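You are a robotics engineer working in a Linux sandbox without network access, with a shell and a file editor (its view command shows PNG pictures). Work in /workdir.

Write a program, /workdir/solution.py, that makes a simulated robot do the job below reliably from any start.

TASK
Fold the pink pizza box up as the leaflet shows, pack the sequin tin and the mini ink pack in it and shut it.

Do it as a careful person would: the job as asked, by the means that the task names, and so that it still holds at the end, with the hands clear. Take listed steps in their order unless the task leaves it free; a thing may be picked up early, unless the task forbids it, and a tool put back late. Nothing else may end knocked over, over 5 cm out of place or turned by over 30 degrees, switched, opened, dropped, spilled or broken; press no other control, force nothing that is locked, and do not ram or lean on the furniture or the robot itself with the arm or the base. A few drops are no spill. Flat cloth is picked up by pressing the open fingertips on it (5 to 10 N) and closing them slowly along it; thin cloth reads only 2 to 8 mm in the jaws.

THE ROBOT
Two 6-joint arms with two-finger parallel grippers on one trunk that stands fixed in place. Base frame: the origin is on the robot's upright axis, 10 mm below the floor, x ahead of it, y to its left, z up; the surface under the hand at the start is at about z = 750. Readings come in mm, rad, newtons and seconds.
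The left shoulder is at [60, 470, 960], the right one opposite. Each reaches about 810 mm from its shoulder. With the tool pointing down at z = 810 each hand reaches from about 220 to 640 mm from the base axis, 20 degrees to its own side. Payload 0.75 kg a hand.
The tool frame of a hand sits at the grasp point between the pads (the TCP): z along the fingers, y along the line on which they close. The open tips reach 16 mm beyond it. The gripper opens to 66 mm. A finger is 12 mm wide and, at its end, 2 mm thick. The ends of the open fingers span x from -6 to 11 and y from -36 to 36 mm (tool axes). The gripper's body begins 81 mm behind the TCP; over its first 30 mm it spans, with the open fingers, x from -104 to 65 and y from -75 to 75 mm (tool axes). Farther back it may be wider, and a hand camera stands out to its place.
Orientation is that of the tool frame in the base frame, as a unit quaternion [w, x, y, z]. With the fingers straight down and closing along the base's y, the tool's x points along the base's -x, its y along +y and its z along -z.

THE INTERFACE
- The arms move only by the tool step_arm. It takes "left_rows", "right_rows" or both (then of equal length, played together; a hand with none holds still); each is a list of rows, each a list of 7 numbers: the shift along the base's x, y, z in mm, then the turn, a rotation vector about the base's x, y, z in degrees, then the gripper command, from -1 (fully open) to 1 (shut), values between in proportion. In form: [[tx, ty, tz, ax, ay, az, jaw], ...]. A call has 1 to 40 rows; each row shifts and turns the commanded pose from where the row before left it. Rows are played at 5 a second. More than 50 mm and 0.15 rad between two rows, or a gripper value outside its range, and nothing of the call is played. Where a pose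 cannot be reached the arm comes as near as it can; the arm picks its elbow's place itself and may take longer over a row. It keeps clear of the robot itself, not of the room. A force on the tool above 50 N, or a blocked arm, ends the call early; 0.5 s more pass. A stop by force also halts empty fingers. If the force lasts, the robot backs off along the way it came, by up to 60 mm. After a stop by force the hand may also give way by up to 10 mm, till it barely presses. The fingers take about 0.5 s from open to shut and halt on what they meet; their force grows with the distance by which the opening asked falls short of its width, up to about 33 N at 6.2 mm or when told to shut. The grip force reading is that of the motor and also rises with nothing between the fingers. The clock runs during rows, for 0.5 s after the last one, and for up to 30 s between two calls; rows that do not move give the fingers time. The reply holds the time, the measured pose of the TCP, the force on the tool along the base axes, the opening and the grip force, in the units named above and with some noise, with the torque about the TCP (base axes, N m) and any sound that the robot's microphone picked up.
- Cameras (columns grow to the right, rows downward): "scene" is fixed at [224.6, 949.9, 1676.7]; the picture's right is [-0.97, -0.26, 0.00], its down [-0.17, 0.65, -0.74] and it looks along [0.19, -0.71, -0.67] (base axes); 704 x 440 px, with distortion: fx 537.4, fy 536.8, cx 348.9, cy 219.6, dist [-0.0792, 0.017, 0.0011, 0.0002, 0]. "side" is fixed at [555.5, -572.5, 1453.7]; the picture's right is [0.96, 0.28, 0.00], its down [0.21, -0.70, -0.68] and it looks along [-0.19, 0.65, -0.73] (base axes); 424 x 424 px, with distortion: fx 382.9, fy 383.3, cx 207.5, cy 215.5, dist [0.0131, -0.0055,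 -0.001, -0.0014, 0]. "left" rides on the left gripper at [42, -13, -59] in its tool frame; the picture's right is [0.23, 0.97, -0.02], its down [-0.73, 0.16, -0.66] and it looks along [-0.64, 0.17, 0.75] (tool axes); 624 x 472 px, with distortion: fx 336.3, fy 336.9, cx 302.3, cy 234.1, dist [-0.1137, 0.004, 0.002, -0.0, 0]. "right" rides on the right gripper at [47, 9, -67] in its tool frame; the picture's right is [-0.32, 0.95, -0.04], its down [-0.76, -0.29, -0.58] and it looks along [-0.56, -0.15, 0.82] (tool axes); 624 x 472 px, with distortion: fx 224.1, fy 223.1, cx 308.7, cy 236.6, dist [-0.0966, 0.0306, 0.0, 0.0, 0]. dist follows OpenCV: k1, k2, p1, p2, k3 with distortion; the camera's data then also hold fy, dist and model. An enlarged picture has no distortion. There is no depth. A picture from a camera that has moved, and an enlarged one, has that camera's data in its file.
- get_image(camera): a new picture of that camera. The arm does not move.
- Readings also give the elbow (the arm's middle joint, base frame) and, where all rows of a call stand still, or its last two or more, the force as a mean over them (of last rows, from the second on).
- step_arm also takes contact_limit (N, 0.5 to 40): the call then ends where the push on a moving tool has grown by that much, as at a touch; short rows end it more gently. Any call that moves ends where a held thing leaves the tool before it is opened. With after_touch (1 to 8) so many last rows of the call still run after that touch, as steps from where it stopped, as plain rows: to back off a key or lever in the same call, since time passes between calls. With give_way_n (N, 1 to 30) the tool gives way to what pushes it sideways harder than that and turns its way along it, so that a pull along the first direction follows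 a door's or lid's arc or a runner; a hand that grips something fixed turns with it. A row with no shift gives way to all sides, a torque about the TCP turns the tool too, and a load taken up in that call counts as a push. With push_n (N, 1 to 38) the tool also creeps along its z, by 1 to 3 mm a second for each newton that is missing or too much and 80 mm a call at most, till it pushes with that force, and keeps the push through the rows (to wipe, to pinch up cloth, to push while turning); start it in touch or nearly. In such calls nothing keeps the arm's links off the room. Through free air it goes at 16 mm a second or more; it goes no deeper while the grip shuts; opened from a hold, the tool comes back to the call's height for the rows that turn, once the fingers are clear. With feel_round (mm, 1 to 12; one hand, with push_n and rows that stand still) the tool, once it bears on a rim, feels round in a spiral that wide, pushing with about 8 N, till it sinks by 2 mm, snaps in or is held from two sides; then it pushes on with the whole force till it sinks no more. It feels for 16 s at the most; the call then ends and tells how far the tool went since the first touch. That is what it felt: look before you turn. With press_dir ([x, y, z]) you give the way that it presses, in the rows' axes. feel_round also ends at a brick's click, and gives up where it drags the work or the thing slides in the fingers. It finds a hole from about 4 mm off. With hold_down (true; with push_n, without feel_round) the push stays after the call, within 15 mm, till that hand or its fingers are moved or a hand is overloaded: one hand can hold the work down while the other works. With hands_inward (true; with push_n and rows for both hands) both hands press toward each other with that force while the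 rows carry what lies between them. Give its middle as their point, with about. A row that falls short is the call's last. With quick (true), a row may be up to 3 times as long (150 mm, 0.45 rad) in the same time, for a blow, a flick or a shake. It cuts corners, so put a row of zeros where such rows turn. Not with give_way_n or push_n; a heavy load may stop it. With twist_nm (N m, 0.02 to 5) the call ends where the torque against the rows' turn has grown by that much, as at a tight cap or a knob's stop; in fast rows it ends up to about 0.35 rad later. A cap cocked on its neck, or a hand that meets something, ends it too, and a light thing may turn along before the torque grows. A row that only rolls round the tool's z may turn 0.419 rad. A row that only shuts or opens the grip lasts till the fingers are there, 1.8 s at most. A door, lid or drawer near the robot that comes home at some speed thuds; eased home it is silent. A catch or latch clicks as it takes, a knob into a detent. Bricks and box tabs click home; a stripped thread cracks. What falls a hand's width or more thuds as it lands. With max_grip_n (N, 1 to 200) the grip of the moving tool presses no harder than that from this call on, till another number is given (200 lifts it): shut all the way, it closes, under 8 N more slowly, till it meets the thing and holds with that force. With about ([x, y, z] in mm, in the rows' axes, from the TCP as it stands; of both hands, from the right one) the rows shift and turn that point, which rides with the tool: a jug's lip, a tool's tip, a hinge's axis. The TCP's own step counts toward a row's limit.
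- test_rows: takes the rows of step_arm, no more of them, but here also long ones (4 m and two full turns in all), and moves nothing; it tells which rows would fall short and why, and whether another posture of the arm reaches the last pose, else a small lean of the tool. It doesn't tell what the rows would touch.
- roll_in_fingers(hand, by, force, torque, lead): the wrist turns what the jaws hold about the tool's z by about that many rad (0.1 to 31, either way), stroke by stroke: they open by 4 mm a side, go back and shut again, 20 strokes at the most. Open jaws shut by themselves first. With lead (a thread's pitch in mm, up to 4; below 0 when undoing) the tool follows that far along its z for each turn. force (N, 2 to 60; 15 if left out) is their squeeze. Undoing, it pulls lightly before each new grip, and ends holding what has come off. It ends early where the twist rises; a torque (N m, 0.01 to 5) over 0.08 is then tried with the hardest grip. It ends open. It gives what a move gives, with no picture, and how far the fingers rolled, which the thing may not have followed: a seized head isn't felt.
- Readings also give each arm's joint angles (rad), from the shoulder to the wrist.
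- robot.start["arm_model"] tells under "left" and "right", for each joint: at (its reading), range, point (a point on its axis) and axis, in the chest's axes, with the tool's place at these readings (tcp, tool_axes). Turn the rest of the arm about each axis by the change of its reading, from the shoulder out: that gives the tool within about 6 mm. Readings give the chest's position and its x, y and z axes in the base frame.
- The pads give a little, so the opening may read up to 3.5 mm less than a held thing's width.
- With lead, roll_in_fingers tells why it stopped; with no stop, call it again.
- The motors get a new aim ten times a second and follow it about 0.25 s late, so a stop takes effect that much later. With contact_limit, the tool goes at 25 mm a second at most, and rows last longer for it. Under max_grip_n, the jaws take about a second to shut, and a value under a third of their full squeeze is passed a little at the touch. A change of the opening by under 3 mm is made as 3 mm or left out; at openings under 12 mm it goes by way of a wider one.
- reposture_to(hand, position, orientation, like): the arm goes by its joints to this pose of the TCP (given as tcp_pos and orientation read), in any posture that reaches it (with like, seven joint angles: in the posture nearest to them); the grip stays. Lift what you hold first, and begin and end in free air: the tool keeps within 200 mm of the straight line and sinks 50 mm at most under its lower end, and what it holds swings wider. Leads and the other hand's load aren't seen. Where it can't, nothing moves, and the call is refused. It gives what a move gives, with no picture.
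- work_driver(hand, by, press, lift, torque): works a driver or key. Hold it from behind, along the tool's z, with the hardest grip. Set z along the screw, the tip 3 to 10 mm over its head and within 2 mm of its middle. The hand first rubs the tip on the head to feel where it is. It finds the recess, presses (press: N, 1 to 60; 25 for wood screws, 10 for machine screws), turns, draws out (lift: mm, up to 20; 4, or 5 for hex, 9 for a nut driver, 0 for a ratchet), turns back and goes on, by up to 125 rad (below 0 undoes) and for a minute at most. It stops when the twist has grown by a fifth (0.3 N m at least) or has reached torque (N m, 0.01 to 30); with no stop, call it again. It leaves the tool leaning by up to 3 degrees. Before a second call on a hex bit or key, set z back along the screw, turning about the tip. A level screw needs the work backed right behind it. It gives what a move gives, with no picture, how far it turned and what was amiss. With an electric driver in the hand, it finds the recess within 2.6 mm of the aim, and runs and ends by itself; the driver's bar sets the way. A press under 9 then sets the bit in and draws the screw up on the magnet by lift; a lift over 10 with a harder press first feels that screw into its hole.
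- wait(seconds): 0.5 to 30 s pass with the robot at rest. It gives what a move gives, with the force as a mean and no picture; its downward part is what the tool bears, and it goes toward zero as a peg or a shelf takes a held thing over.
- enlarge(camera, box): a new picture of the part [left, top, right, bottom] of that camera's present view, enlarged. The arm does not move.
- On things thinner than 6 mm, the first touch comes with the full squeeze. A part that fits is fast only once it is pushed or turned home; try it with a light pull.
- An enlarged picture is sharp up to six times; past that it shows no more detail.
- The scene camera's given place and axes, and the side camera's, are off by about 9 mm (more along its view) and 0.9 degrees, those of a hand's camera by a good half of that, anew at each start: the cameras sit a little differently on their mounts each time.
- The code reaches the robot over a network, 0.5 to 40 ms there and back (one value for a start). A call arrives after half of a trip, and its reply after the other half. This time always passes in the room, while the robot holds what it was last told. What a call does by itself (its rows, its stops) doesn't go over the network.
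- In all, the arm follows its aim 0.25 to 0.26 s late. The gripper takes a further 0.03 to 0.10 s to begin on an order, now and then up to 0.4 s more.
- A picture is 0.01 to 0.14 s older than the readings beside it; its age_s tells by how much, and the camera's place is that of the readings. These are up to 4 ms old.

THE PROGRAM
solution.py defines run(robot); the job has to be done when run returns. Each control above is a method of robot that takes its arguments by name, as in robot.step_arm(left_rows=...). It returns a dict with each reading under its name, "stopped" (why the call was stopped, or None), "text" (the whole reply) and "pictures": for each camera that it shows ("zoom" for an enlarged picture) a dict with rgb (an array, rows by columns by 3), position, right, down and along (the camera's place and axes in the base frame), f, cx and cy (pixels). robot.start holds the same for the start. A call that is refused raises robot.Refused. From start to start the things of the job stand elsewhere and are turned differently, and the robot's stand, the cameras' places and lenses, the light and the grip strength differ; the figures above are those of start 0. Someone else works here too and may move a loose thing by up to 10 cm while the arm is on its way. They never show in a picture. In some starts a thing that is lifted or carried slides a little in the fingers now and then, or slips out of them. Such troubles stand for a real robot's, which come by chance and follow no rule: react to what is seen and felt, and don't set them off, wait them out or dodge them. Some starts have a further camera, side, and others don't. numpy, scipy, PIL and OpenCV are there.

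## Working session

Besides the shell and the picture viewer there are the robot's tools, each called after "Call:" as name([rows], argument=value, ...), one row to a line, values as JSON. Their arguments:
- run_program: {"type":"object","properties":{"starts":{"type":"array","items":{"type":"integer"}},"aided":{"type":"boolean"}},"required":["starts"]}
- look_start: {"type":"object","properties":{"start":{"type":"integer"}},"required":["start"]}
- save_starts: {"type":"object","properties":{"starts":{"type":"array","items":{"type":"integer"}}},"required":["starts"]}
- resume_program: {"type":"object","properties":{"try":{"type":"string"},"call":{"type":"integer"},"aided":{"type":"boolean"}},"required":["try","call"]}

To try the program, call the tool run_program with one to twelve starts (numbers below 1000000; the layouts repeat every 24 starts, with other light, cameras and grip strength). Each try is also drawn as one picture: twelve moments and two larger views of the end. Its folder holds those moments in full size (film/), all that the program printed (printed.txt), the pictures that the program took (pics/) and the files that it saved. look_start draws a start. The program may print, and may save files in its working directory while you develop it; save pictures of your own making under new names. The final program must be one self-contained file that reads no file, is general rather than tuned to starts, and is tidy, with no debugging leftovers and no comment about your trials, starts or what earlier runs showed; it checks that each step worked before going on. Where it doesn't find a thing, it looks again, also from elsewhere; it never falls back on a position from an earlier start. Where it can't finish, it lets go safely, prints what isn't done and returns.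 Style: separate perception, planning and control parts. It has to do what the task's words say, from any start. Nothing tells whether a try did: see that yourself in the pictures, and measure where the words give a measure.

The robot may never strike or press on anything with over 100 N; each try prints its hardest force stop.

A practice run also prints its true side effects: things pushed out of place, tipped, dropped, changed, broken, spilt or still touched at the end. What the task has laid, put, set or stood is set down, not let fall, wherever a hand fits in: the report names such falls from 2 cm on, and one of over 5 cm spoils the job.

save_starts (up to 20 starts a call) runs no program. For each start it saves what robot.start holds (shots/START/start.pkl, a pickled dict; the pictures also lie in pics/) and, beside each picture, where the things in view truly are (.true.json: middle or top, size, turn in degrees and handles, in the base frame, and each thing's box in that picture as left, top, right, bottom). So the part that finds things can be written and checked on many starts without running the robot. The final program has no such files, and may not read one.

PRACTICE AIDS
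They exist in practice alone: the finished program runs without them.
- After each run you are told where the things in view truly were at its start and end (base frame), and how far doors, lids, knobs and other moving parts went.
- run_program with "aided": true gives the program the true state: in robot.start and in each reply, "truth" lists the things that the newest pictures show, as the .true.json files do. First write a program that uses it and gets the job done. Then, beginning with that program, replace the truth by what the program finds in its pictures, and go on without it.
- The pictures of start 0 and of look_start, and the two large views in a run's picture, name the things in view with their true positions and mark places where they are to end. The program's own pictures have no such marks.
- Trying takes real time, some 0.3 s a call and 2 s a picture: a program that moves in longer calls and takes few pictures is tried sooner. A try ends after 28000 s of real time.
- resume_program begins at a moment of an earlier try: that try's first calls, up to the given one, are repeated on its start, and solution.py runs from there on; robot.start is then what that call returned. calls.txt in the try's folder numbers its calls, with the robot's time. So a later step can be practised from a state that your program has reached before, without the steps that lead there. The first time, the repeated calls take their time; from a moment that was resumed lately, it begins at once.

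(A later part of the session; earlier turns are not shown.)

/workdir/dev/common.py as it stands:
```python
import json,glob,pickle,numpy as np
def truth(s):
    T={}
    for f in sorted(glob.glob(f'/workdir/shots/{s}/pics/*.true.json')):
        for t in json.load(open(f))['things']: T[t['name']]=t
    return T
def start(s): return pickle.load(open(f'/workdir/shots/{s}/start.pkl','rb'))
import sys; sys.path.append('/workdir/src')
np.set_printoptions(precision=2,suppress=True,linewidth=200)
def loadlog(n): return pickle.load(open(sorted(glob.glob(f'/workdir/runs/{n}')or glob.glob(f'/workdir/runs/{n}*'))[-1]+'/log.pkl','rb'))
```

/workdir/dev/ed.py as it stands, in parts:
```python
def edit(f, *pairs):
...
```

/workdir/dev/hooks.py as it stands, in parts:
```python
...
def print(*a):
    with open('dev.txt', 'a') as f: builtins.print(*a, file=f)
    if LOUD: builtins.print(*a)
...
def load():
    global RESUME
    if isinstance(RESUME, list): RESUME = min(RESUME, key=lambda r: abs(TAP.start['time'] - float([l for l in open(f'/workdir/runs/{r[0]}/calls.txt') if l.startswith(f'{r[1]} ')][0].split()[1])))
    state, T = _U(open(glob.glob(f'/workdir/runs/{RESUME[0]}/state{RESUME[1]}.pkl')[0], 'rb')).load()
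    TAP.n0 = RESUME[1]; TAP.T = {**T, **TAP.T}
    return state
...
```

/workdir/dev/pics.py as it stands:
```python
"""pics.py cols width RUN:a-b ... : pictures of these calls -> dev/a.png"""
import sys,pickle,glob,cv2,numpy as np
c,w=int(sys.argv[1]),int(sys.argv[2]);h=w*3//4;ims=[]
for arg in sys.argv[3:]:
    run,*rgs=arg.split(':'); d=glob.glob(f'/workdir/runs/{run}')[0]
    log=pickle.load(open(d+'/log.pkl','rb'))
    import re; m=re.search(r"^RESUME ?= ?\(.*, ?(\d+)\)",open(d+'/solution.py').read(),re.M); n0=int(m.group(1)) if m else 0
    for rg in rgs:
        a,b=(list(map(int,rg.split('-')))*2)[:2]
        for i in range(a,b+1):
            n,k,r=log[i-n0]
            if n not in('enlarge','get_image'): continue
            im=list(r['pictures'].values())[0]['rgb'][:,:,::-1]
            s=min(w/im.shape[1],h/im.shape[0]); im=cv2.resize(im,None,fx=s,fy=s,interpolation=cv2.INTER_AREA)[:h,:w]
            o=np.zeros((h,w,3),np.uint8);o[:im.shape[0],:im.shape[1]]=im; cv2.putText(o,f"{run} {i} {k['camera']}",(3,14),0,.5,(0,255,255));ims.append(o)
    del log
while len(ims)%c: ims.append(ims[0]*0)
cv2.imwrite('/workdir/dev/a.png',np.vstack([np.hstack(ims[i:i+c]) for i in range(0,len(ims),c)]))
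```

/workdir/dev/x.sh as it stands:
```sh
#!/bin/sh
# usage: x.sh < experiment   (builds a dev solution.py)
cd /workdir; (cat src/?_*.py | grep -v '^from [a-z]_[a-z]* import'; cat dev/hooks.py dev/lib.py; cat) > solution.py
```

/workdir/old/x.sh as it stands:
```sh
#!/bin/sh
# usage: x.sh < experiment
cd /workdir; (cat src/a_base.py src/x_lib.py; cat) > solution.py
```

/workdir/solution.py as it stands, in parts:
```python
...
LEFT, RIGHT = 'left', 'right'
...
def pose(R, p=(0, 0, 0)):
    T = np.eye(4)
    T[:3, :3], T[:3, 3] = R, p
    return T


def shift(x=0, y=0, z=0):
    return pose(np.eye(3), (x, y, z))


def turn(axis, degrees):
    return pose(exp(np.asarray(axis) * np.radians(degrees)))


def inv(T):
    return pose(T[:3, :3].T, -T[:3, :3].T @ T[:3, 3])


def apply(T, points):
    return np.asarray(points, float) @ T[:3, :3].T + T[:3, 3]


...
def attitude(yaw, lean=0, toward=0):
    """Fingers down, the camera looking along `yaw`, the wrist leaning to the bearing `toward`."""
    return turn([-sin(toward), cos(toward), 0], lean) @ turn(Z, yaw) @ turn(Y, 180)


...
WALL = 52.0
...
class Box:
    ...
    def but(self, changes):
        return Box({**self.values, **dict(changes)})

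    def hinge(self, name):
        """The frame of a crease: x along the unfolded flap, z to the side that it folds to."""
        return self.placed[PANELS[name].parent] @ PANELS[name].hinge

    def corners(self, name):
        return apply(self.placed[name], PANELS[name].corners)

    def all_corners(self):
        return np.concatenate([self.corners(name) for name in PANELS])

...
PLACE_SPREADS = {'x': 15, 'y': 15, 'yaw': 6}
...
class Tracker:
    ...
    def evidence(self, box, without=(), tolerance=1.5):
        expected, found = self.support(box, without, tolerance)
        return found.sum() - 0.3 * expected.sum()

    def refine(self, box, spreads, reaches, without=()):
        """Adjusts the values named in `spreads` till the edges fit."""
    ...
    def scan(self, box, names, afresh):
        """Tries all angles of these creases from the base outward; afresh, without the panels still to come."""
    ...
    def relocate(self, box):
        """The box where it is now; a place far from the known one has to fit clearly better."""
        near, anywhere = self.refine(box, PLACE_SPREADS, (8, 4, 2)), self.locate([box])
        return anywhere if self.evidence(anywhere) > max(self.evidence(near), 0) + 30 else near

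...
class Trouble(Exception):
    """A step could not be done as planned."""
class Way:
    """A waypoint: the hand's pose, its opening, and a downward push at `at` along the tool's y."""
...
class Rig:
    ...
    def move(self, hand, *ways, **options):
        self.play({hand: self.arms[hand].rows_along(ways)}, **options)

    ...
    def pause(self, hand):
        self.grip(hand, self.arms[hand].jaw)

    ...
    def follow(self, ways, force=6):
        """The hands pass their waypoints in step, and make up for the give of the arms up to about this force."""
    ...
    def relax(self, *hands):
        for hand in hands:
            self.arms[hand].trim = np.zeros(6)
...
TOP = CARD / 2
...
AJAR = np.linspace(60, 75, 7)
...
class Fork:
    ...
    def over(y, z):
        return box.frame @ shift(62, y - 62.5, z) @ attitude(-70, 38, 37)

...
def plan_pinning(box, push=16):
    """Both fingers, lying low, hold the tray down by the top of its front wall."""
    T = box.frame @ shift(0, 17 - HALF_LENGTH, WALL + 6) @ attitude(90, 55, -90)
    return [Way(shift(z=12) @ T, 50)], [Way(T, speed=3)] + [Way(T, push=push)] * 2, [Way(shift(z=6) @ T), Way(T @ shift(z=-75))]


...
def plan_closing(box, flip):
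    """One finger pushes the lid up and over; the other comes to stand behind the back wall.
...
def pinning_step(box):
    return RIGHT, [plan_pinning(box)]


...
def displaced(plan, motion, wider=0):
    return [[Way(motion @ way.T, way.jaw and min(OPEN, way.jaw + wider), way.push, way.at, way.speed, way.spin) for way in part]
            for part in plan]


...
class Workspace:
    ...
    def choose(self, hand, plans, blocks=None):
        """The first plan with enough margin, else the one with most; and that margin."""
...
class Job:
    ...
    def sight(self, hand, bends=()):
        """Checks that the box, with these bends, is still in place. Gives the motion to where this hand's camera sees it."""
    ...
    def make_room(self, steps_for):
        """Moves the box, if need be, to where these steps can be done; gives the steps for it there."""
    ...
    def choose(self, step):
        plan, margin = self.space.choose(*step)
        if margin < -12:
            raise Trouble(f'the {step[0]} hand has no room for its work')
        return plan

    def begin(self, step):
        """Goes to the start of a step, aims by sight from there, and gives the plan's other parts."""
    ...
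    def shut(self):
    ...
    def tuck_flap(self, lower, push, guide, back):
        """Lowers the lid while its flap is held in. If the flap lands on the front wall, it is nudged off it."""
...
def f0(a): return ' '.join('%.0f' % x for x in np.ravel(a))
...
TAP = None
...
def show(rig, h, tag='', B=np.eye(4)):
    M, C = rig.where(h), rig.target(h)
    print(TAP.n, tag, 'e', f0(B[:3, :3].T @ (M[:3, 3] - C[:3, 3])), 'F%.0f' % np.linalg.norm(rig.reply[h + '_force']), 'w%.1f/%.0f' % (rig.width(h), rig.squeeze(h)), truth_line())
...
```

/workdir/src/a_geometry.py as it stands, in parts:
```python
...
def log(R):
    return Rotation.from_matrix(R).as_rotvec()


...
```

```bash
cd /workdir; sed -n '/^class Tracker/,$p' src/b_perception.py; grep -n "PLACE_SPREADS\|^def \|^class " src/b_perception.py; cat dev/ed.py dev/st.py
```

```text
class Tracker:
    """Fits the half-folded box to views from calibrated cameras. Reaches and tolerances are in mm."""

    def __init__(self, views, calibration, pink_levels, near):
        self.sights = []
        for view in views:
            T = calibration.camera(view)
            self.sights.append((view, T, view.focal[0] / np.linalg.norm(T[:3, 3] - near)))
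        self.masks = [(np.clip((view.pink - pink_levels[view.camera]) / 0.04, -1, 1) * (view.robot == 0))[::4, ::4]
                      for view in views]

    def overlap(self, corners):
        """How much more pink than other things there is in the silhouette."""
        total = 0
        for (view, T, scale), mask in zip(self.sights, self.masks):
            shape = np.zeros(mask.shape, np.uint8)
            for outline in np.split(view.project(T, corners).astype(np.int32), CORNER_COUNTS[:-1]):
                cv2.fillConvexPoly(shape, outline, 1, shift=2)
            total += mask[shape > 0].sum() / scale ** 2
        return total

    def slide(self, box):
        """Slides and turns the box onto the pink."""
        corners = apply(inv(box.frame), box.all_corners())
        moves = np.array([(x, y, a / 3) for x in (0, -1, 1) for y in (0, -1, 1) for a in (0, -1, 1)])
        place, step = np.array([box['x'], box['y'], box['yaw']]), 48
        while step > 2:
            best = np.argmax([self.overlap(apply(shift(x, y, box['z']) @ turn(Z, yaw), corners))
                              for x, y, yaw in place + step * moves])
            place, step = place + step * moves[best], step if best else step / 2
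        return box.but(zip(('x', 'y', 'yaw'), place))

    def edges(self, box, reach, without):
        return [Edges(view, T, box, max(1, round(reach * scale)), without) for view, T, scale in self.sights]

    def support(self, box, without=(), tolerance=1.5):
        """For each panel: how many of its edge points should show, and how many of them do."""
        expected = found = np.zeros(len(PANELS))
        for edges, (_, T, scale) in zip(self.edges(box, tolerance + 1, without), self.sights):
            closeness = np.exp(-0.5 * (edges.misses(T, box) / scale / tolerance) ** 2)
            expected = expected + np.bincount(edges.expected, minlength=len(PANELS))
            found = found + np.bincount(edges.panels, closeness, len(PANELS))
        return expected, found

    def evidence(self, box, without=(), tolerance=1.5):
        expected, found = self.support(box, without, tolerance)
        return found.sum() - 0.3 * expected.sum()

    def refine(self, box, spreads, reaches, without=()):
        """Adjusts the values named in `spreads` till the edges fit."""
        def changed(x):
            return box.but({key: box[key] + d for key, d in zip(spreads, x)})

        def residuals(x):
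            moved = changed(x)
            return np.concatenate([soften(edges.misses(T, moved) / scale, max(0.8, reach / 4))
                                   * np.where(edges.outline, 1, 0.5) for edges, (_, T, scale) in zip(found, self.sights)])

        x = np.zeros(len(spreads))
        for reach in reaches:
            found = self.edges(changed(x), reach, without)
            x = solve(residuals, list(spreads.values()), x)
        return changed(x)

    def align(self, box, without):
        """Shifts each camera by the little that makes its view agree with the box, for the arms have some play."""
        for i, (view, T, scale) in enumerate(self.sights):
            x = np.zeros(3)
            for reach in (6, 3):
                edges = Edges(view, shift(*x) @ T, box, max(1, round(reach * scale)), without)
                x = solve(lambda x: soften(edges.misses(shift(*x) @ T, box) / scale, reach / 4)[edges.outline], (1, 1, 0.3), x)
            self.sights[i] = view, shift(*x) @ T, scale

    def scan(self, box, names, afresh):
        """Tries all angles of these creases from the base outward; afresh, without the panels still to come."""
        names = [name for name in HINGES if name in names]
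        for i, name in enumerate(names):
            without = hanging_on(names[i + 1:]) if afresh else ()
            box = max((box.but({name: angle}) for angle in (box[name], *range(0, 125, 4))),
                      key=lambda bent: self.evidence(bent, without, 2) - 0.3 * abs(bent[name] - box[name]))
            box = self.refine(box, {name: 3}, (3,), without)
        return box

    def locate(self, starts, without=()):
        """The place that fits best, searched from these."""
        return max((self.refine(start, PLACE_SPREADS, (16, 8, 4, 2), without) for start in (*starts, *map(self.slide, starts))),
                   key=lambda moved: self.evidence(moved, without))

    def relocate(self, box):
        """The box where it is now; a place far from the known one has to fit clearly better."""
        near, anywhere = self.refine(box, PLACE_SPREADS, (8, 4, 2)), self.locate([box])
        return anywhere if self.evidence(anywhere) > max(self.evidence(near), 0) + 30 else near

    def track(self, box, expected, loose):
        """The box as it is now, and the share of its edges that show.

        `expected` holds the values that the last action should have changed, `loose` the creases that can have moved.
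        """
        def polish(box, without=()):
            return self.refine(box, {**PLACE_SPREADS, **dict.fromkeys(sorted(loose), 2)}, (6, 3, 2), without)

        angles = {name: expected[name] for name in HINGES if name in expected}
        unsure = hanging_on(angles)
        located = polish(self.locate([box.but(expected)] + [box] * ('x' in expected), unsure), unsure)
        self.align(located, unsure)
        guesses = [located.but(angles)] + [located.but({name: box[name] for name in angles})] * (len(angles) > 1)
        guesses += [self.scan(located, angles, True)] * (len(angles) > 1)
        guesses = [located.but(angles)] + [self.scan(guess, angles, False) for guess in guesses if angles]
        box = max(map(polish, guesses), key=lambda guess: self.evidence(guess) - 0.5 * sum(
            min(abs(guess[name] - angle), 30) for name, angle in angles.items()))
        amiss = [name for name, e, f in zip(PANELS, *self.support(box)) if f < 0.4 * e - 3]
        amiss = {*amiss, *(PANELS[name].parent for name in amiss)} & set(loose)
        if amiss:
            box = max((box, *(polish(self.scan(box, amiss, afresh)) for afresh in (False, True))),
                      key=lambda guess: self.evidence(guess) + 5 * (guess is box))
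        expected, found = self.support(box)
        return box, found.sum() / max(expected.sum(), 150)


class Eyes:
    """Takes pictures."""

    def __init__(self, robot, rig):
        self.robot, self.rig = robot, rig
        self.calibration, self.pink_levels = Calibration(), {}
        self.wide = {camera: View(camera, picture, robot.start) for camera, picture in robot.start['pictures'].items()}
        self.fixed = [camera for camera in self.wide if camera not in SHOULDER]

    def view(self, camera):
        return View(camera, self.robot.get_image(camera=camera)['pictures'][camera], self.rig.reply)

    def close_up(self, camera, points, margin=45):
        """A view that is enlarged round these points."""
        wide = self.wide[camera]
        T = self.calibration.seat(wide)
        if camera in SHOULDER:
            T = self.calibration.hand(camera, self.rig.joints(camera)) @ T
        uv = wide.project(T, points)
        pad = margin * wide.focal[0] / np.linalg.norm(points.mean(0) - T[:3, 3])
        share = max(((np.ptp(uv, axis=0) + 2 * pad) / wide.size).max(), 1 / 6)
        if share > 0.75:
            return self.view(camera)
        size = wide.size * share
        corner = np.clip((uv.min(0) + uv.max(0) - size) / 2, 0, wide.size - size)
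        reply = self.robot.enlarge(camera=camera, box=[int(v) for v in (*corner, *(corner + size))])
        return View(camera, reply['pictures']['zoom'], self.rig.reply)

    def tracker(self, cameras, corners, margin):
        views = [self.close_up(camera, corners, margin) for camera in cameras if camera in self.pink_levels]
        return Tracker(views, self.calibration, self.pink_levels, corners.mean(0))
7:PLACE_SPREADS = {'x': 15, 'y': 15, 'yaw': 6}
11:def sample(image, uv):
16:def pinkness(red, green, blue):
23:class View:
70:def edge_samples(step=4):
88:def place_points(box, panels, points):
93:def first_hits(box, eye, points):
106:class Edges:
161:def soften(residuals, scale):
166:def solve(residuals, spread, start=None, rounds=6):
174:def descend(cost, start):
179:def table_grid(z, cell):
184:def find_blank(view, T, z, cell=4):
205:def resect(view, T, box, reaches):
218:class Calibration:
243:def calibrate(all_edges, blank):
268:class Survey:
308:def stamp(reach, cell, yaw):
315:def correlate(image, kernel):
319:class Table:
386:class Item:
473:class Tracker:
558:        return max((self.refine(start, PLACE_SPREADS, (16, 8, 4, 2), without) for start in (*starts, *map(self.slide, starts))),
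563:        near, anywhere = self.refine(box, PLACE_SPREADS, (8, 4, 2)), self.locate([box])
572:            return self.refine(box, {**PLACE_SPREADS, **dict.fromkeys(sorted(loose), 2)}, (6, 3, 2), without)
592:class Eyes:
def edit(f, *pairs):
    p='/workdir/'+(f if '/' in f else 'src/'+f+'.py'); s=open(p).read()
    for a,b in pairs:
        if isinstance(a,tuple):
            i=s.index(a[0]); j=s.index(a[1],i); s=s[:i]+b+s[j:]
        else:
            assert s.count(a)==1,(s.count(a),a); s=s.replace(a,b)
    open(p,'w').write(s)
from common import *
import os
def state(run):
    cwd=os.getcwd(); os.system('/workdir/dev/x.sh < /workdir/dev/e1.py'); G={'__name__':'sol'}; exec(open('/workdir/solution.py').read(),G)
    f=sorted(glob.glob(f'/workdir/runs/{run}/state*.pkl'),key=lambda f:int(f.split('state')[1][:-4]))[0]
    G['TAP']=0; (job,_),_=G['_U'](open(f,'rb')).load(); return job,{k:v for k,v in G.items() if k not in('print','__name__','run','main','save','load')}
```

```bash
cd /workdir/dev; for s in 2 8 9 11 13 14 15 18; do grep -A6 -m1 "INK_PACK done" ../runs/059_start$s/dev.txt | cut -c1-150 | tail -6 | head -4; done; python3 tips.py right BW,L,LF 061_start13:607-620
```

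```text
655 over e -1 2 4 F11 w65.3/0 B 354 114 -8 BW90 L55
656 pushed e 3 0 2 F13 w50.0/0 B 356 114 -8 LF106
657 down e 3 -1 3 F4 w50.0/0 B 356 115 -8 BW87 L80 LF100
660 home e -1 -1 2 F13 w65.9/1 B 354 115 -7 L95 LF85
677 over e -1 0 3 F5 w65.8/1 B 381 96 -7 BW90 L54 LBE90
678 pushed e 3 -2 1 F15 w49.5/0 B 380 95 -7 L57 LF101
679 down e 4 -1 3 F5 w49.5/0 B 380 96 -7 BW87 L78 LF98
682 home e -4 0 -1 F9 w66.0/1 B 377 99 -7 L95 LF85
565 over e -1 2 2 F9 w65.5/0 B 375 99 -5 BW90 L55 LBE90
566 pushed e 2 -2 -1 F13 w50.0/0 B 377 96 -6 BW85 L63 LF100
567 down e 3 -2 4 F11 w50.0/0 B 377 98 -6 L80 LF97
570 home e -2 -0 -1 F10 w65.9/0 B 376 100 -6 BW88 L95 LF85
584 over e 2 6 2 F12 w65.1/0 B 388 97 -6 BW91 L56 LBE90
585 pushed e 2 -1 -1 F12 w49.9/0 B 387 93 -6 LF113
586 down e 0 -1 2 F14 w49.9/0 B 387 94 -6 L74 LF110
589 home e -2 1 -0 F11 w66.0/0 B 384 92 -7 BW88 L95 LF85
614 over e 2 0 2 F5 w66.0/1 B 337 112 1 BW90 L55 LBE90
615 pushed e 2 -2 1 F13 w50.0/0 B 338 115 1 LF97
616 down e 8 -5 3 F10 w50.0/0 B 342 116 1 L68 LF93
619 home e 2 0 3 F13 w66.0/0 B 338 116 1 L91 LF-5
728 over e 1 3 2 F7 w65.7/0 B 379 136 -14 BW90 L55
729 pushed e 1 -2 -2 F12 w50.2/0 B 381 139 -14 L59 LF100
730 down e 1 -6 -3 F15 w50.2/0 B 386 139 -14 L68 LF95
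733 home e 3 3 3 F15 w66.1/0 B 383 139 -13 BW88 L93 LF-35
596 over e 2 3 2 F7 w65.7/0 B 371 128 -14 BW90 L55
597 pushed e -1 -0 3 F12 w49.6/0 B 371 126 -14 BW86 L63 LF99
598 down e 1 -1 3 F10 w49.6/0 B 371 128 -14 L80
601 home e -0 1 0 F12 w66.0/1 B 371 128 -14 L95 LF85
602 over e 2 1 1 F5 w65.8/0 B 375 120 -15 BW90 L55 LBE90
603 pushed e -0 -1 -2 F14 w50.1/0 B 375 120 -14 BW87 L61 LF97
604 down e 1 -1 2 F5 w50.1/0 B 375 122 -15 L77
607 home e -0 0 -1 F9 w66.1/1 B 373 120 -15 L95 LF85
== 061_start13
607 tips 24.9 -45.5 56.7 | -24.9 -46.4 56.7 F 8 11 18 g0 BW36 L-1 LF54 t0 
617 tips 25.0 -40.6 65.4 | -24.9 -41.5 65.7 F -2 -3 -6 g0 BW90 L52 LF53 t0 
618 tips 26.6 -102.1 103.5 | -23.4 -103.2 103.4 F 6 10 -5 g0 BW90 L52 LF49 t0 
619 tips 29.2 -109.1 159.6 | -20.8 -110.2 159.6 F -2 -1 -4 g0 BW90 L52 LF49 t0 
620 tips 28.8 -67.3 130.9 | -21.2 -68.5 130.7 F -7 -9 3 g0 BW90 L52 LF49 t0 
```

```bash
cd /workdir/dev; python3 - <<'E'
import pickle
L=pickle.load(open('/workdir/runs/061_start13/log.pkl','rb'))
for i,(n,k,r) in enumerate(L[:30]): print(601+i,n,k.get('camera',''),[len(v) for kk,v in k.items() if 'rows' in kk])
E
sed -i 's/m=re.search(r"^RESUME ?= ?\\(.\*, ?(\\d+)\\)",/m=re.search(r"^RESUME ?= ?.*start%s'"'"', ?(\\d+)\\)"%d.split("start")[-1],/' pics.py; grep RESUME pics.py
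```

```text
601 start  []
602 step_arm  [11]
603 step_arm  [2]
604 get_image right []
605 enlarge scene []
606 step_arm  [8]
607 step_arm  [7]
608 step_arm  [22]
609 step_arm  [2]
610 get_image left []
611 enlarge scene []
612 step_arm  [8]
613 step_arm  [40]
614 step_arm  [11]
615 step_arm  [1]
616 step_arm  [1]
617 step_arm  [2]
618 step_arm  [3]
619 step_arm  [3]
620 step_arm  [10]
621 step_arm  [5, 5]
622 step_arm  [1, 1]
623 step_arm  [1, 1]
624 step_arm  [1, 1]
625 step_arm  [1, 1]
626 step_arm  [1, 1]
627 step_arm  [1, 1]
628 step_arm  [2]
629 get_image right []
630 enlarge scene []
    import re; m=re.search(r"^RESUME ?= ?.*start%s', ?(\d+)\)"%d.split("start")[-1],open(d+'/solution.py').read(),re.M); n0=int(m.group(1)) if m else 0
```

```bash
cd /workdir; sed -n '/^def hand_outline/,/^$/p' src/a_geometry.py; ls runs/061_start13/film runs/060_start13/film; python3 - <<'E'
from PIL import Image
import glob
fs=sorted(glob.glob('/workdir/runs/060_start13/film/*'))
print([Image.open(f).size for f in fs])
E
```

```text
def hand_outline(jaw):
    """Points on the outside of the tapering fingers and of the hand's body."""
    return np.r_[[(x, s * (jaw / 2 + 2 + back / 4), -back) for back in (0, 12, 25, 40, 55, 75) for s in (-1, 1)
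                  for x in (-4.3 - 0.21 * back, 7.7 + min(0.51 * back, 22))], HAND_BODY]

runs/060_start13/film:
00_0s.png
01_41s.png
02_81s.png
03_133s.png
04_197s.png
05_297s.png
06_470s.png
07_678s.png
08_885s.png
09_1044s.png
10_1226s.png
11_1378s.png

runs/061_start13/film:
00_1300s.png
01_1300s.png
02_1369s.png
03_1369s.png
04_1369s.png
05_1369s.png
06_1442s.png
07_1442s.png
08_1442s.png
09_1442s.png
10_1515s.png
11_1515s.png
[(640, 400), (640, 400), (640, 400), (640, 400), (640, 400), (640, 400), (640, 400), (640, 400), (640, 400), (640, 400), (640, 400), (640, 400)]
```

```bash
cd /workdir/dev; python3 pics.py 2 600 060_start13:626-627 061_start13:629-630
```

```text
(no output)
```

View /workdir/dev/a.png

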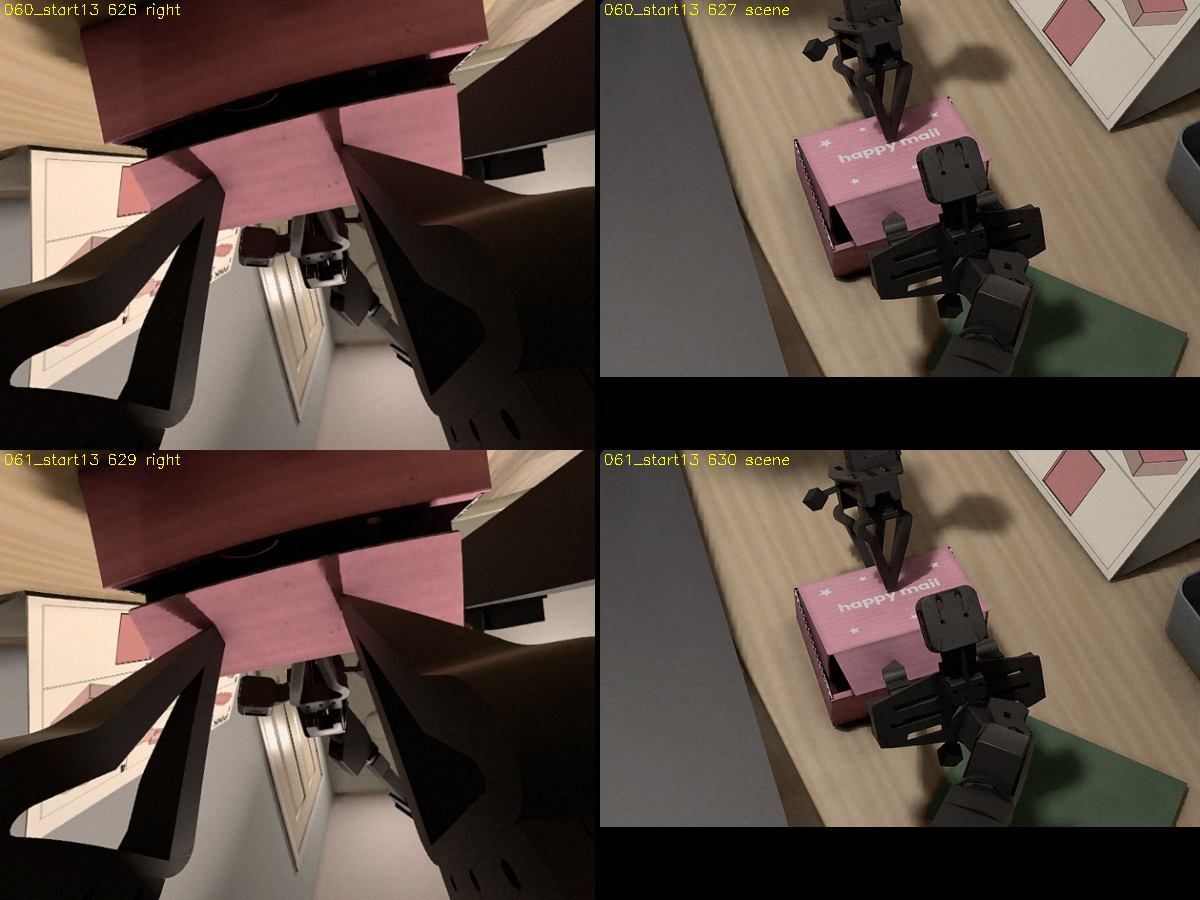

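```bash
cd /workdir/dev
cat > /tmp/e.py <<'E'
from ed import edit
edit('d_planning',
("""AJAR = np.linspace(60, 75, 7)
HALF_SHUT = {'back wall': 89, 'lid': 60, 'lid flap': 94}
""","""AJAR = np.linspace(57, 76, 8)
"""),
("""    return [Way(shift(z=12) @ T, 50)], [Way(T, speed=3)] + [Way(T, push=push)] * 2, [Way(shift(z=6) @ T), Way(T @ shift(z=-75))]
""","""    before = Way(shift(*box.frame[:3, :3] @ (0, -60, 18)) @ T, 50, speed=12)
    return [before], [Way(shift(z=9) @ T, speed=12), Way(T, speed=3)] + [Way(T, push=push)] * 2, [Way(shift(z=5) @ T), before]
"""),
(("def plan_tucking","# ---- The steps of each stage"),'''def plan_tucking(box, bend=111, lever=30):
    """The fingertips push the lid's flap in and follow it down to the front wall.

    They bend it no more than they must, for it is the flap's spring that keeps the lid shut.
    """
    def way(lid, flap, off=0):
        crease = box.but({'back wall': 90, 'lid': lid}).hinge('lid flap')
        point = apply(crease @ turn(Y, -flap), (min(lever, crease[2, 3] - box['z'] - WALL - 10), 0, -TOP - 2 - off))
        return Way(pose((box.frame @ attitude(90, 55, -90))[:3, :3], point), 50, speed=5)

    ready = way(AJAR[0], box['lid flap'], 24)
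    push = [way(AJAR[0], a) for a in (*np.linspace(box['lid flap'], bend, 10), bend)]
    down = [way(a, bend) for a in AJAR]
    return [Way(ready.T @ shift(z=-50), 50), ready], push, down, [Way(down[-1].T @ shift(z=-40), speed=12)]


'''))
edit('e_job',
("GOOD_FIT = 0.58","NEARLY_SHUT = {'back wall': 87, 'lid': 78}\nGOOD_FIT = 0.58"),
(("    def sight(self","    # ---- Moving"),'''    def sight(self, hand):
        """Checks that the box is still in place, and gives the motion to where this hand's camera sees it."""
        self.rig.pause(hand)
        tracker = self.eyes.tracker((hand, 'scene'), self.box.all_corners(), 90)
        seen = tracker.relocate(self.box)
        if np.abs(seen.corners('base') - self.box.corners('base')).max() > 16:
            raise Trouble('the box has been moved')
        del tracker.sights[1:]
        self.sighted[hand] = tracker.refine(seen, {'x': 1, 'y': 1, 'yaw': 0.3}, (4, 2)).frame @ inv(self.box.frame)
        return self.sighted[hand]

    def flap_is_inside(self):
        """With the lid nearly shut: tells whether its flap hangs behind the front wall or stands out over it."""
        self.rig.pause(RIGHT)
        box = self.box.but(NEARLY_SHUT)
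        tracker = self.eyes.tracker((RIGHT, 'scene'), box.all_corners(), 60)
        box = tracker.refine(box, {**PLACE_SPREADS, **dict.fromkeys(NEARLY_SHUT, 3)}, (12, 8, 4, 2), ['lid flap'])
        seen = tracker.scan(box.but({'lid flap': 95}), ['lid flap'], False)
        print(TAP.n, 'flap', f0([seen[k] for k in ('back wall', 'lid', 'lid flap')]), f0([tracker.evidence(box.but({'lid flap': a}), (), 2) for a in range(40, 112, 4)]))
        return seen['lid flap'] > 82

'''),
("self.loose, self.expected, self.prying_tilts = set(), {}, {}","self.loose, self.expected, self.sighted, self.prying_tilts = set(), {}, {}, {}"),
(("            over, (ready, push","            rig.move(LEFT, *home)"),'''            over, down, home, leave = self.begin(closing)
            ready, *tuck = displaced(self.choose(tucking), self.sighted[RIGHT])
            self.expected = {'back wall': 70, 'lid': 42, 'lid flap': 60}
            rig.move(LEFT, *over[:-2])
            rig.follow({LEFT: over[-2:]})
            show(rig, LEFT, 'over')
            rig.move(RIGHT, *unpin, *ready)
            self.tuck_flap(down, *tuck)
            self.expected = {'back wall': 89, 'lid': 91, 'lid flap': 88}
'''),
("""        rig.relax(LEFT, RIGHT)
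        rig.move(RIGHT, *back)
""","""        rig.relax(LEFT, RIGHT)
        rig.move(RIGHT, *back)
        if not self.flap_is_inside():
            raise Trouble('the flap has missed the box')
"""))
E
PYTHONPATH=. python3 /tmp/e.py; cat > e2.py <<'E'
RESUME = [('059_start13', 601), ('059_start14', 715)]
plan_tucking.__defaults__ = (80, 30)
_rec = Job.recover
def dev_rec(job):
    plan_tucking.__defaults__ = (111, 30); _rec(job)
Job.recover = dev_rec
E
./x.sh < e2.py; python3 -c "import ast;ast.parse(open('/workdir/solution.py').read())"
```

```text
(no output)
```

Call:
resume_program(try="059_start13", call=601, aided=true)

```text
start 13: the program ran to its end; ended at 1304 s after 4 calls; force stops 0; side effects: none; picture: runs/062_start13/film.png
truly, at the start (base frame, mm): pink pizza box middle [347.0, 165.0, 744.0], turned 5.0 degrees; sequin tin middle [397.0, -33.0, 761.0], turned 95.0 degrees; pink pizza box inside top [347.0, 166.0, 745.0], turned 5.0 degrees; mini ink pack middle [448.0, -100.0, 760.0], turned -62.0 degrees; pink pizza box back wall middle [339.0, 255.0, 744.0], turned to 0.0 degrees (shut 90.0, open 0.0); pink pizza box right back ear middle [445.0, 264.0, 744.0], turned to 0.0 degrees (shut 90.0, open 0.0); pink pizza box right side middle [453.0, 174.0, 744.0], turned to 0.0 degrees (shut 90.0, open 0.0); pink pizza box lid middle [331.0, 342.0, 744.0], turned to 0.0 degrees (shut 90.0, open 0.0); pink pizza box left back ear middle [233.0, 245.0, 744.0], turned to -0.0 degrees (shut 90.0, open 0.0); pink pizza box left side middle [240.0, 155.0, 744.0], turned to -0.0 degrees (shut 90.0, open 0.0); pink pizza box front wall middle [355.0, 74.0, 744.0], turned to 0.0 degrees (shut 90.0, open 0.0); pink pizza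 box right lid wing middle [428.0, 354.0, 744.0], turned to 0.0 degrees (shut 90.0, open 0.0); small project board middle [431.0, -85.0, 748.0], turned -137.0 degrees; pink pizza box right front ear middle [461.0, 83.0, 744.0], turned to -0.0 degrees (shut 90.0, open 0.0); pink pizza box wall top middle [357.0, 46.0, 744.0], turned to -0.1 degrees (shut 90.0, open 0.0); pink pizza box inner wall middle [360.0, 18.0, 744.0], turned to -0.1 degrees (shut 90.0, open 0.0)
truly, at the end (base frame, mm): pink pizza box middle [337.0, 112.0, 744.0], turned 1.0 degrees; sequin tin middle [370.0, 122.0, 753.0], turned 96.0 degrees; pink pizza box inside top [337.0, 114.0, 745.0], turned 1.0 degrees; mini ink pack middle [305.0, 111.0, 753.0], turned -89.0 degrees; pink pizza box wall top middle [338.0, 50.0, 795.0], turned to 95.5 degrees (shut 90.0, open 0.0); pink pizza box front wall middle [338.0, 48.0, 770.0], turned to 89.5 degrees (shut 90.0, open 0.0); pink pizza box inner wall middle [338.0, 53.0, 770.0], turned to 83.6 degrees (shut 90.0, open 0.0); pink pizza box right side middle [418.0, 114.0, 770.0], turned to 90.9 degrees (shut 90.0, open 0.0); small project board middle [424.0, -89.0, 747.0], turned -134.0 degrees; pink pizza box left side middle [256.0, 111.0, 770.0], turned to 89.7 degrees (shut 90.0, open 0.0); pink pizza box lid flap middle [334.0, 319.0, 866.0], turned to 53.9 degrees (shut 90.0, open 0.0); pink pizza box right back ear middle [389.0, 176.0, 769.0], turned to 88.1 degrees (shut 90.0, open 0.0); pink pizza box left back ear middle [283.0, 175.0, 770.0], turned to 86.5 degrees (shut 90.0, open 0.0); pink pizza box back wall middle [336.0, 198.0, 759.0], turned to 35.8 degrees (shut 90.0, open 0.0); pink pizza box right lid wing middle [412.0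, 262.0, 827.0], turned to 90.9 degrees (shut 90.0, open 0.0); pink pizza box left lid wing middle [258.0, 259.0, 827.0], turned to 91.4 degrees (shut 90.0, open 0.0)
truly, parts that move: pink pizza box back wall turns from 90 (shut) to 0 (open) degrees: 0 at the start, 0 to 35.8 on the way, 35.8 at the end; pink pizza box right back ear turns from 90 (shut) to 0 (open) degrees: 0 at the start, 0 to 88.1 on the way, 88.1 at the end; pink pizza box right side turns from 90 (shut) to 0 (open) degrees: 0 at the start, 0 to 90.9 on the way, 90.9 at the end; pink pizza box lid turns from 90 (shut) to 0 (open) degrees: 0 at the start, -0.8 to 0 on the way, -0.8 at the end; pink pizza box left back ear turns from 90 (shut) to 0 (open) degrees: -0 at the start, -0 to 86.5 on the way, 86.5 at the end; pink pizza box left side turns from 90 (shut) to 0 (open) degrees: -0 at the start, -0 to 89.7 on the way, 89.7 at the end; pink pizza box front wall turns from 90 (shut) to 0 (open) degrees: 0 at the start, 0 to 89.5 on the way, 89.5 at the end; pink pizza box right lid wing turns from 90 (shut) to 0 (open) degrees: 0 at the start, 0 to 90.9 on the way, 90.9 at the end
sighted[hand] = tracker.refine(seen, {'x': 1, 'y': 1, 'yaw': 0.3}, (4, 2)).frame @ inv(self.box.frame)
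    ^^^^^^^^^^^^
AttributeError: 'Job' object has no attribute 'sighted'. Did you mean: 'sight'?
```

```bash
cd /workdir/dev; cat > /tmp/e.py <<'E'
from ed import edit
edit('d_planning',
("""    return [pinning_step(box), (LEFT, [plan_closing(box, flip) for flip in (1, -1)]), (RIGHT, [plan_tucking(box)])]
""","""    return [(RIGHT, [plan_pinning(box) + plan_tucking(box)]), (LEFT, [plan_closing(box, flip) for flip in (1, -1)])]
"""))
edit('e_job',
("""        self.sighted[hand] = tracker.refine(seen, {'x': 1, 'y': 1, 'yaw': 0.3}, (4, 2)).frame @ inv(self.box.frame)
        return self.sighted[hand]
""","""        return tracker.refine(seen, {'x': 1, 'y': 1, 'yaw': 0.3}, (4, 2)).frame @ inv(self.box.frame)
"""),
("self.loose, self.expected, self.sighted, self.prying_tilts = set(), {}, {}, {}","self.loose, self.expected, self.prying_tilts = set(), {}, {}"),
("""            pinning, closing, tucking = self.make_room(closing_steps)
            pin, unpin = self.begin(pinning)
""","""            tucking, closing = self.make_room(closing_steps)
            pin, unpin, ready, *tuck = self.begin(tucking)
"""),
("""            ready, *tuck = displaced(self.choose(tucking), self.sighted[RIGHT])
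""",""))
E
PYTHONPATH=. python3 /tmp/e.py; ./x.sh < e2.py; python3 -c "import ast;ast.parse(open('/workdir/solution.py').read())"
```

```text
(no output)
```

Call:
resume_program(try="059_start13", call=601, aided=true)

```text
start 13: the program ran to its end; ended at 1510 s after 119 calls; force stops 0; side effects: none; picture: runs/063_start13/film.png
truly, at the start (base frame, mm): pink pizza box middle [347.0, 165.0, 744.0], turned 5.0 degrees; sequin tin middle [397.0, -33.0, 761.0], turned 95.0 degrees; pink pizza box inside top [347.0, 166.0, 745.0], turned 5.0 degrees; mini ink pack middle [448.0, -100.0, 760.0], turned -62.0 degrees; pink pizza box back wall middle [339.0, 255.0, 744.0], turned to 0.0 degrees (shut 90.0, open 0.0); pink pizza box right back ear middle [445.0, 264.0, 744.0], turned to 0.0 degrees (shut 90.0, open 0.0); pink pizza box right side middle [453.0, 174.0, 744.0], turned to 0.0 degrees (shut 90.0, open 0.0); pink pizza box lid middle [331.0, 342.0, 744.0], turned to 0.0 degrees (shut 90.0, open 0.0); pink pizza box left back ear middle [233.0, 245.0, 744.0], turned to -0.0 degrees (shut 90.0, open 0.0); pink pizza box left side middle [240.0, 155.0, 744.0], turned to -0.0 degrees (shut 90.0, open 0.0); pink pizza box front wall middle [355.0, 74.0, 744.0], turned to 0.0 degrees (shut 90.0, open 0.0); pink pizza box right lid wing middle [428.0, 354.0, 744.0], turned to 0.0 degrees (shut 90.0, open 0.0); small project board middle [431.0, -85.0, 748.0], turned -137.0 degrees; pink pizza box right front ear middle [461.0, 83.0, 744.0], turned to -0.0 degrees (shut 90.0, open 0.0); pink pizza box wall top middle [357.0, 46.0, 744.0], turned to -0.1 degrees (shut 90.0, open 0.0); pink pizza box inner wall middle [360.0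, 18.0, 744.0], turned to -0.1 degrees (shut 90.0, open 0.0)
truly, at the end (base frame, mm): pink pizza box middle [331.0, 159.0, 744.0], turned 5.0 degrees; sequin tin middle [364.0, 179.0, 753.0], turned 102.0 degrees; pink pizza box inside top [331.0, 161.0, 745.0], turned 5.0 degrees; mini ink pack middle [301.0, 157.0, 753.0], turned -82.0 degrees; purple dotty washi roll middle [448.0, -379.0, 750.0], turned -11.0 degrees; small project board middle [424.0, -89.0, 747.0], turned -134.0 degrees; pink pizza box right back ear middle [379.0, 226.0, 770.0], turned to 89.5 degrees (shut 90.0, open 0.0); pink pizza box lid middle [331.0, 165.0, 793.0], turned to 95.0 degrees (shut 90.0, open 0.0); pink pizza box back wall middle [325.0, 225.0, 770.0], turned to 87.8 degrees (shut 90.0, open 0.0); teal dotty washi roll middle [550.0, -425.0, 750.0], turned -121.0 degrees; pink pizza box left back ear middle [272.0, 217.0, 770.0], turned to 89.5 degrees (shut 90.0, open 0.0); pink pizza box right lid wing middle [408.0, 170.0, 773.0], turned to 89.1 degrees (shut 90.0, open 0.0); orange dotty washi roll middle [512.0, -498.0, 750.0], turned 178.0 degrees; green dotty washi roll middle [421.0, -548.0, 750.0], turned -101.0 degrees; pink pizza box right side middle [412.0, 167.0, 770.0], turned to 89.8 degrees (shut 90.0, open 0.0); pizza box leaflet middle [623.0, 344.0, 875.0], turned -79.0 degrees
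truly, parts that move: pink pizza box back wall turns from 90 (shut) to 0 (open) degrees: 0 at the start, 0 to 90.6 on the way, 87.8 at the end; pink pizza box right back ear turns from 90 (shut) to 0 (open) degrees: 0 at the start, 0 to 90.2 on the way, 89.5 at the end; pink pizza box right side turns from 90 (shut) to 0 (open) degrees: 0 at the start, 0 to 90.9 on the way, 89.8 at the end; pink pizza box lid turns from 90 (shut) to 0 (open) degrees: 0 at the start, -0.8 to 95.1 on the way, 95 at the end; pink pizza box left back ear turns from 90 (shut) to 0 (open) degrees: -0 at the start, -0 to 90.2 on the way, 89.5 at the end; pink pizza box left side turns from 90 (shut) to 0 (open) degrees: -0 at the start, -0 to 89.8 on the way, 89.8 at the end; pink pizza box front wall turns from 90 (shut) to 0 (open) degrees: 0 at the start, 0 to 90.5 on the way, 89.5 at the end; pink pizza box right lid wing turns from 90 (shut) to 0 (open) degrees: 0 at the start, 0 to 90.9 on the way, 89.1 at the end
DONE
```

```bash
cd /workdir/dev; cat ../runs/063_start13/dev.txt; python3 tips.py right BW,L,LF 063_start13:606-712 | cut -d'|' -f1,2 | awk '{printf "%s %s %s %s %s %s %s | ", $1,$4,$5,$15,$16,$17,$18; if (NR%3==0) print ""}'
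```

```text
616 over e 2 2 0 F8 w65.6/0 B 337 110 1 FW90 WT97 IW84 BW90 L55 LF54 LS90 LFE90 LBE90 LLW91 RS91 RFE90 RBE90 RLW91
637 down e 0 1 -0 F7 w66.0/1 B 333 109 1 BW87 L79 LF76
637  right e 0 -2 -2 F14 w50.0/0 B 333 109 1 
641 flap 90 74 80 44 45 45 43 71 75 72 69 63 60 72 66 54 51 47 46 40 34
Trying again: the flap has missed the box
657  look q0.64 7s B 334 94 3 BW50 L46 LF54 | err RLW+4 
  move to 326 120 4
669  look q0.72 1s B 330 160 5 RBE87 | err  
684 over e 1 4 -3 F13 w63.2/0 B 330 157 5 BW91 L54 LF58 RBE90
705 down e 0 1 -0 F6 w64.8/1 B 331 159 5 BW87 L79 LF98
705  right e 2 0 4 F15 w50.0/0 B 331 159 5 
709 flap 88 76 93 121 124 126 103 104 107 109 107 111 125 130 152 155 157 158 158 156 156
711 home e 1 -0 -0 F8 w65.6/2 B 331 158 5 L95 LF85
720  look q0.73 6s B 331 159 5  | err BW+4 L-6 
[720 shut done]
==       | 606 -102.1 76.1 BW36 L-1 LF54 t0 | 607 -47.0 57.1 BW36 L-1 LF54 t1 | 
617 -67.4 135.9 BW90 L52 LF50 t0 | 618 -56.2 113.4 BW90 L52 LF74 t0 | 619 -62.2 109.4 BW90 L57 LF62 t0 | 
620 -60.1 109.0 BW90 L57 LF63 t0 | 621 -59.8 107.1 BW90 L58 LF66 t0 | 622 -59.8 104.5 BW90 L58 LF67 t0 | 
623 -59.2 104.3 BW90 L58 LF69 t0 | 624 -59.8 102.2 BW90 L59 LF70 t0 | 625 -57.6 100.9 BW90 L59 LF73 t0 | 
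626 -57.0 99.4 BW90 L59 LF76 t0 | 627 -55.0 98.8 BW90 L59 LF80 t0 | 628 -55.8 96.8 BW90 L60 LF79 t0 | 
629 -55.3 99.9 BW89 L59 LF78 t0 | 630 -56.3 91.7 BW90 L62 LF80 t0 | 631 -59.7 86.0 BW90 L66 LF76 t0 | 
632 -61.2 80.2 BW90 L69 LF76 t0 | 633 -61.2 74.1 BW89 L72 LF75 t0 | 634 -62.9 68.2 BW89 L75 LF75 t0 | 
635 -58.3 68.2 BW86 L77 LF79 t0 | 636 -60.0 64.2 BW87 L79 LF76 t0 | 637 -60.1 63.1 BW87 L79 LF76 t0 | 
638 -90.3 87.7 BW87 L80 LF54 t0 | 639 -90.8 87.0 BW87 L80 LF54 t0 | 645 -78.2 87.0 BW63 L51 LF54 t0 | 
646 -78.4 88.5 BW63 L51 LF54 t0 | 647 -79.0 87.5 BW63 L51 LF54 t0 | 648 -111.0 148.0 BW63 L51 LF54 t0 | 
649 -113.7 144.4 BW63 L51 LF54 t0 | 650 -113.1 170.4 BW63 L51 LF54 t0 | 651 -358.0 247.4 BW63 L51 LF54 t0 | 
670 -107.6 208.5 BW49 L46 LF54 t0 | 671 -107.2 208.1 BW49 L46 LF54 t0 | 674 -107.4 75.5 BW49 L46 LF54 t0 | 
675 -47.5 56.5 BW49 L46 LF54 t1 | 685 -58.5 131.4 BW83 L58 LF51 t0 | 686 -53.7 109.8 BW84 L59 LF73 t0 | 
687 -59.0 107.0 BW84 L62 LF66 t0 | 688 -59.2 103.2 BW84 L63 LF67 t0 | 689 -58.0 100.5 BW84 L63 LF71 t0 | 
690 -54.5 98.7 BW84 L63 LF79 t0 | 691 -52.1 96.3 BW84 L63 LF83 t0 | 692 -50.7 94.0 BW85 L64 LF84 t0 | 
693 -49.2 93.0 BW85 L64 LF91 t0 | 694 -46.6 92.4 BW85 L64 LF95 t0 | 695 -44.0 89.1 BW85 L63 LF102 t0 | 
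696 -40.6 88.8 BW84 L62 LF107 t0 | 697 -44.0 88.9 BW84 L63 LF103 t0 | 698 -43.6 83.4 BW85 L66 LF107 t0 | 
699 -44.9 79.3 BW85 L68 LF107 t0 | 700 -46.6 73.6 BW86 L69 LF108 t0 | 701 -48.8 67.8 BW86 L71 LF106 t0 | 
702 -49.3 62.8 BW86 L74 LF105 t0 | 703 -50.4 59.9 BW86 L76 LF105 t0 | 704 -50.5 59.1 BW87 L78 LF104 t0 | 
705 -52.8 65.5 BW87 L79 LF98 t0 | 706 -85.5 85.3 BW87 L80 LF95 t0 | 707 -86.3 87.1 BW87 L80 LF95 t0 | 
711 -83.8 87.1 BW88 L95 LF85 t0 | 
```

```bash
cd /workdir/dev; python3 pics.py 2 600 063_start13:640-641 063_start13:708-709; cat looks.py; cat common.py
```

```text
from common import *
from d_planning import *
ab=lambda n:''.join(w[0] for w in n.split()).upper() if n in HINGES else n
class Look: pass
def looks(run, pick=lambda k:True):
    for d in sorted(glob.glob(f'/workdir/runs/{run}')):
        L=pickle.load(open(d+'/log.pkl','rb')); N=pickle.load(open(d+'/notes.pkl','rb'))
        for note in N:
            if note[0]!='look': continue
            k=Look(); _,n0,k.n,before,k.expected,k.locked,truth,errors,k.levels=note
            k.before,k.truth,k.cal,k.run=Box(before),Box(truth),Calibration(errors),d.split('/')[-1]; k.n-=1
            if not pick(k): continue
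            k.views=[]
            for name,a,r in L[n0:k.n+1]:
                if name in('enlarge','get_image'): k.views.append(View(a['camera'],list(r['pictures'].values())[0],last))
                else: last=r
            k.tracker=lambda views=None,k=k:Tracker(views or k.views[:3],k.cal,k.levels,k.truth.all_corners().mean(0))
            yield k
def errs(b,t,lim=4):
    d={k:wrap(b[k]-t[k]) for k in('x','y','yaw',*HINGES)}
    return ' '.join('%s%+.0f'%(ab(k),v) for k,v in d.items() if abs(v)>(lim if k in HINGES else 2.5))
def draw(view,cal,box,names=PANELS,col=(0,255,0),im=None):
    im=view.rgb.copy() if im is None else im
    for n in names: cv2.polylines(im,[view.project(cal.camera(view),box.corners(n)).astype(np.int32)],True,col,1)
    return im
def tile(ims,c,w):
    h=w*3//4; out=[]
    for a in ims:
        if a.ndim==2: a=cv2.cvtColor(np.clip(a,0,255).astype(np.uint8),cv2.COLOR_GRAY2RGB)
        s=min(w/a.shape[1],h/a.shape[0]); a=cv2.resize(a,None,fx=s,fy=s,interpolation=cv2.INTER_AREA)[:h,:w]; o=np.zeros((h,w,3),np.uint8); o[:a.shape[0],:a.shape[1]]=a; out.append(o)
    while len(out)%c: out.append(out[0]*0)
    cv2.imwrite('/workdir/dev/a.png',np.vstack([np.hstack(out[i:i+c]) for i in range(0,len(out),c)])[:,:,::-1])
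import json,glob,pickle,numpy as np
def truth(s):
    T={}
    for f in sorted(glob.glob(f'/workdir/shots/{s}/pics/*.true.json')):
        for t in json.load(open(f))['things']: T[t['name']]=t
    return T
def start(s): return pickle.load(open(f'/workdir/shots/{s}/start.pkl','rb'))
import sys; sys.path.append('/workdir/src')
np.set_printoptions(precision=2,suppress=True,linewidth=200)
def loadlog(n): return pickle.load(open(sorted(glob.glob(f'/workdir/runs/{n}')or glob.glob(f'/workdir/runs/{n}*'))[-1]+'/log.pkl','rb'))
```

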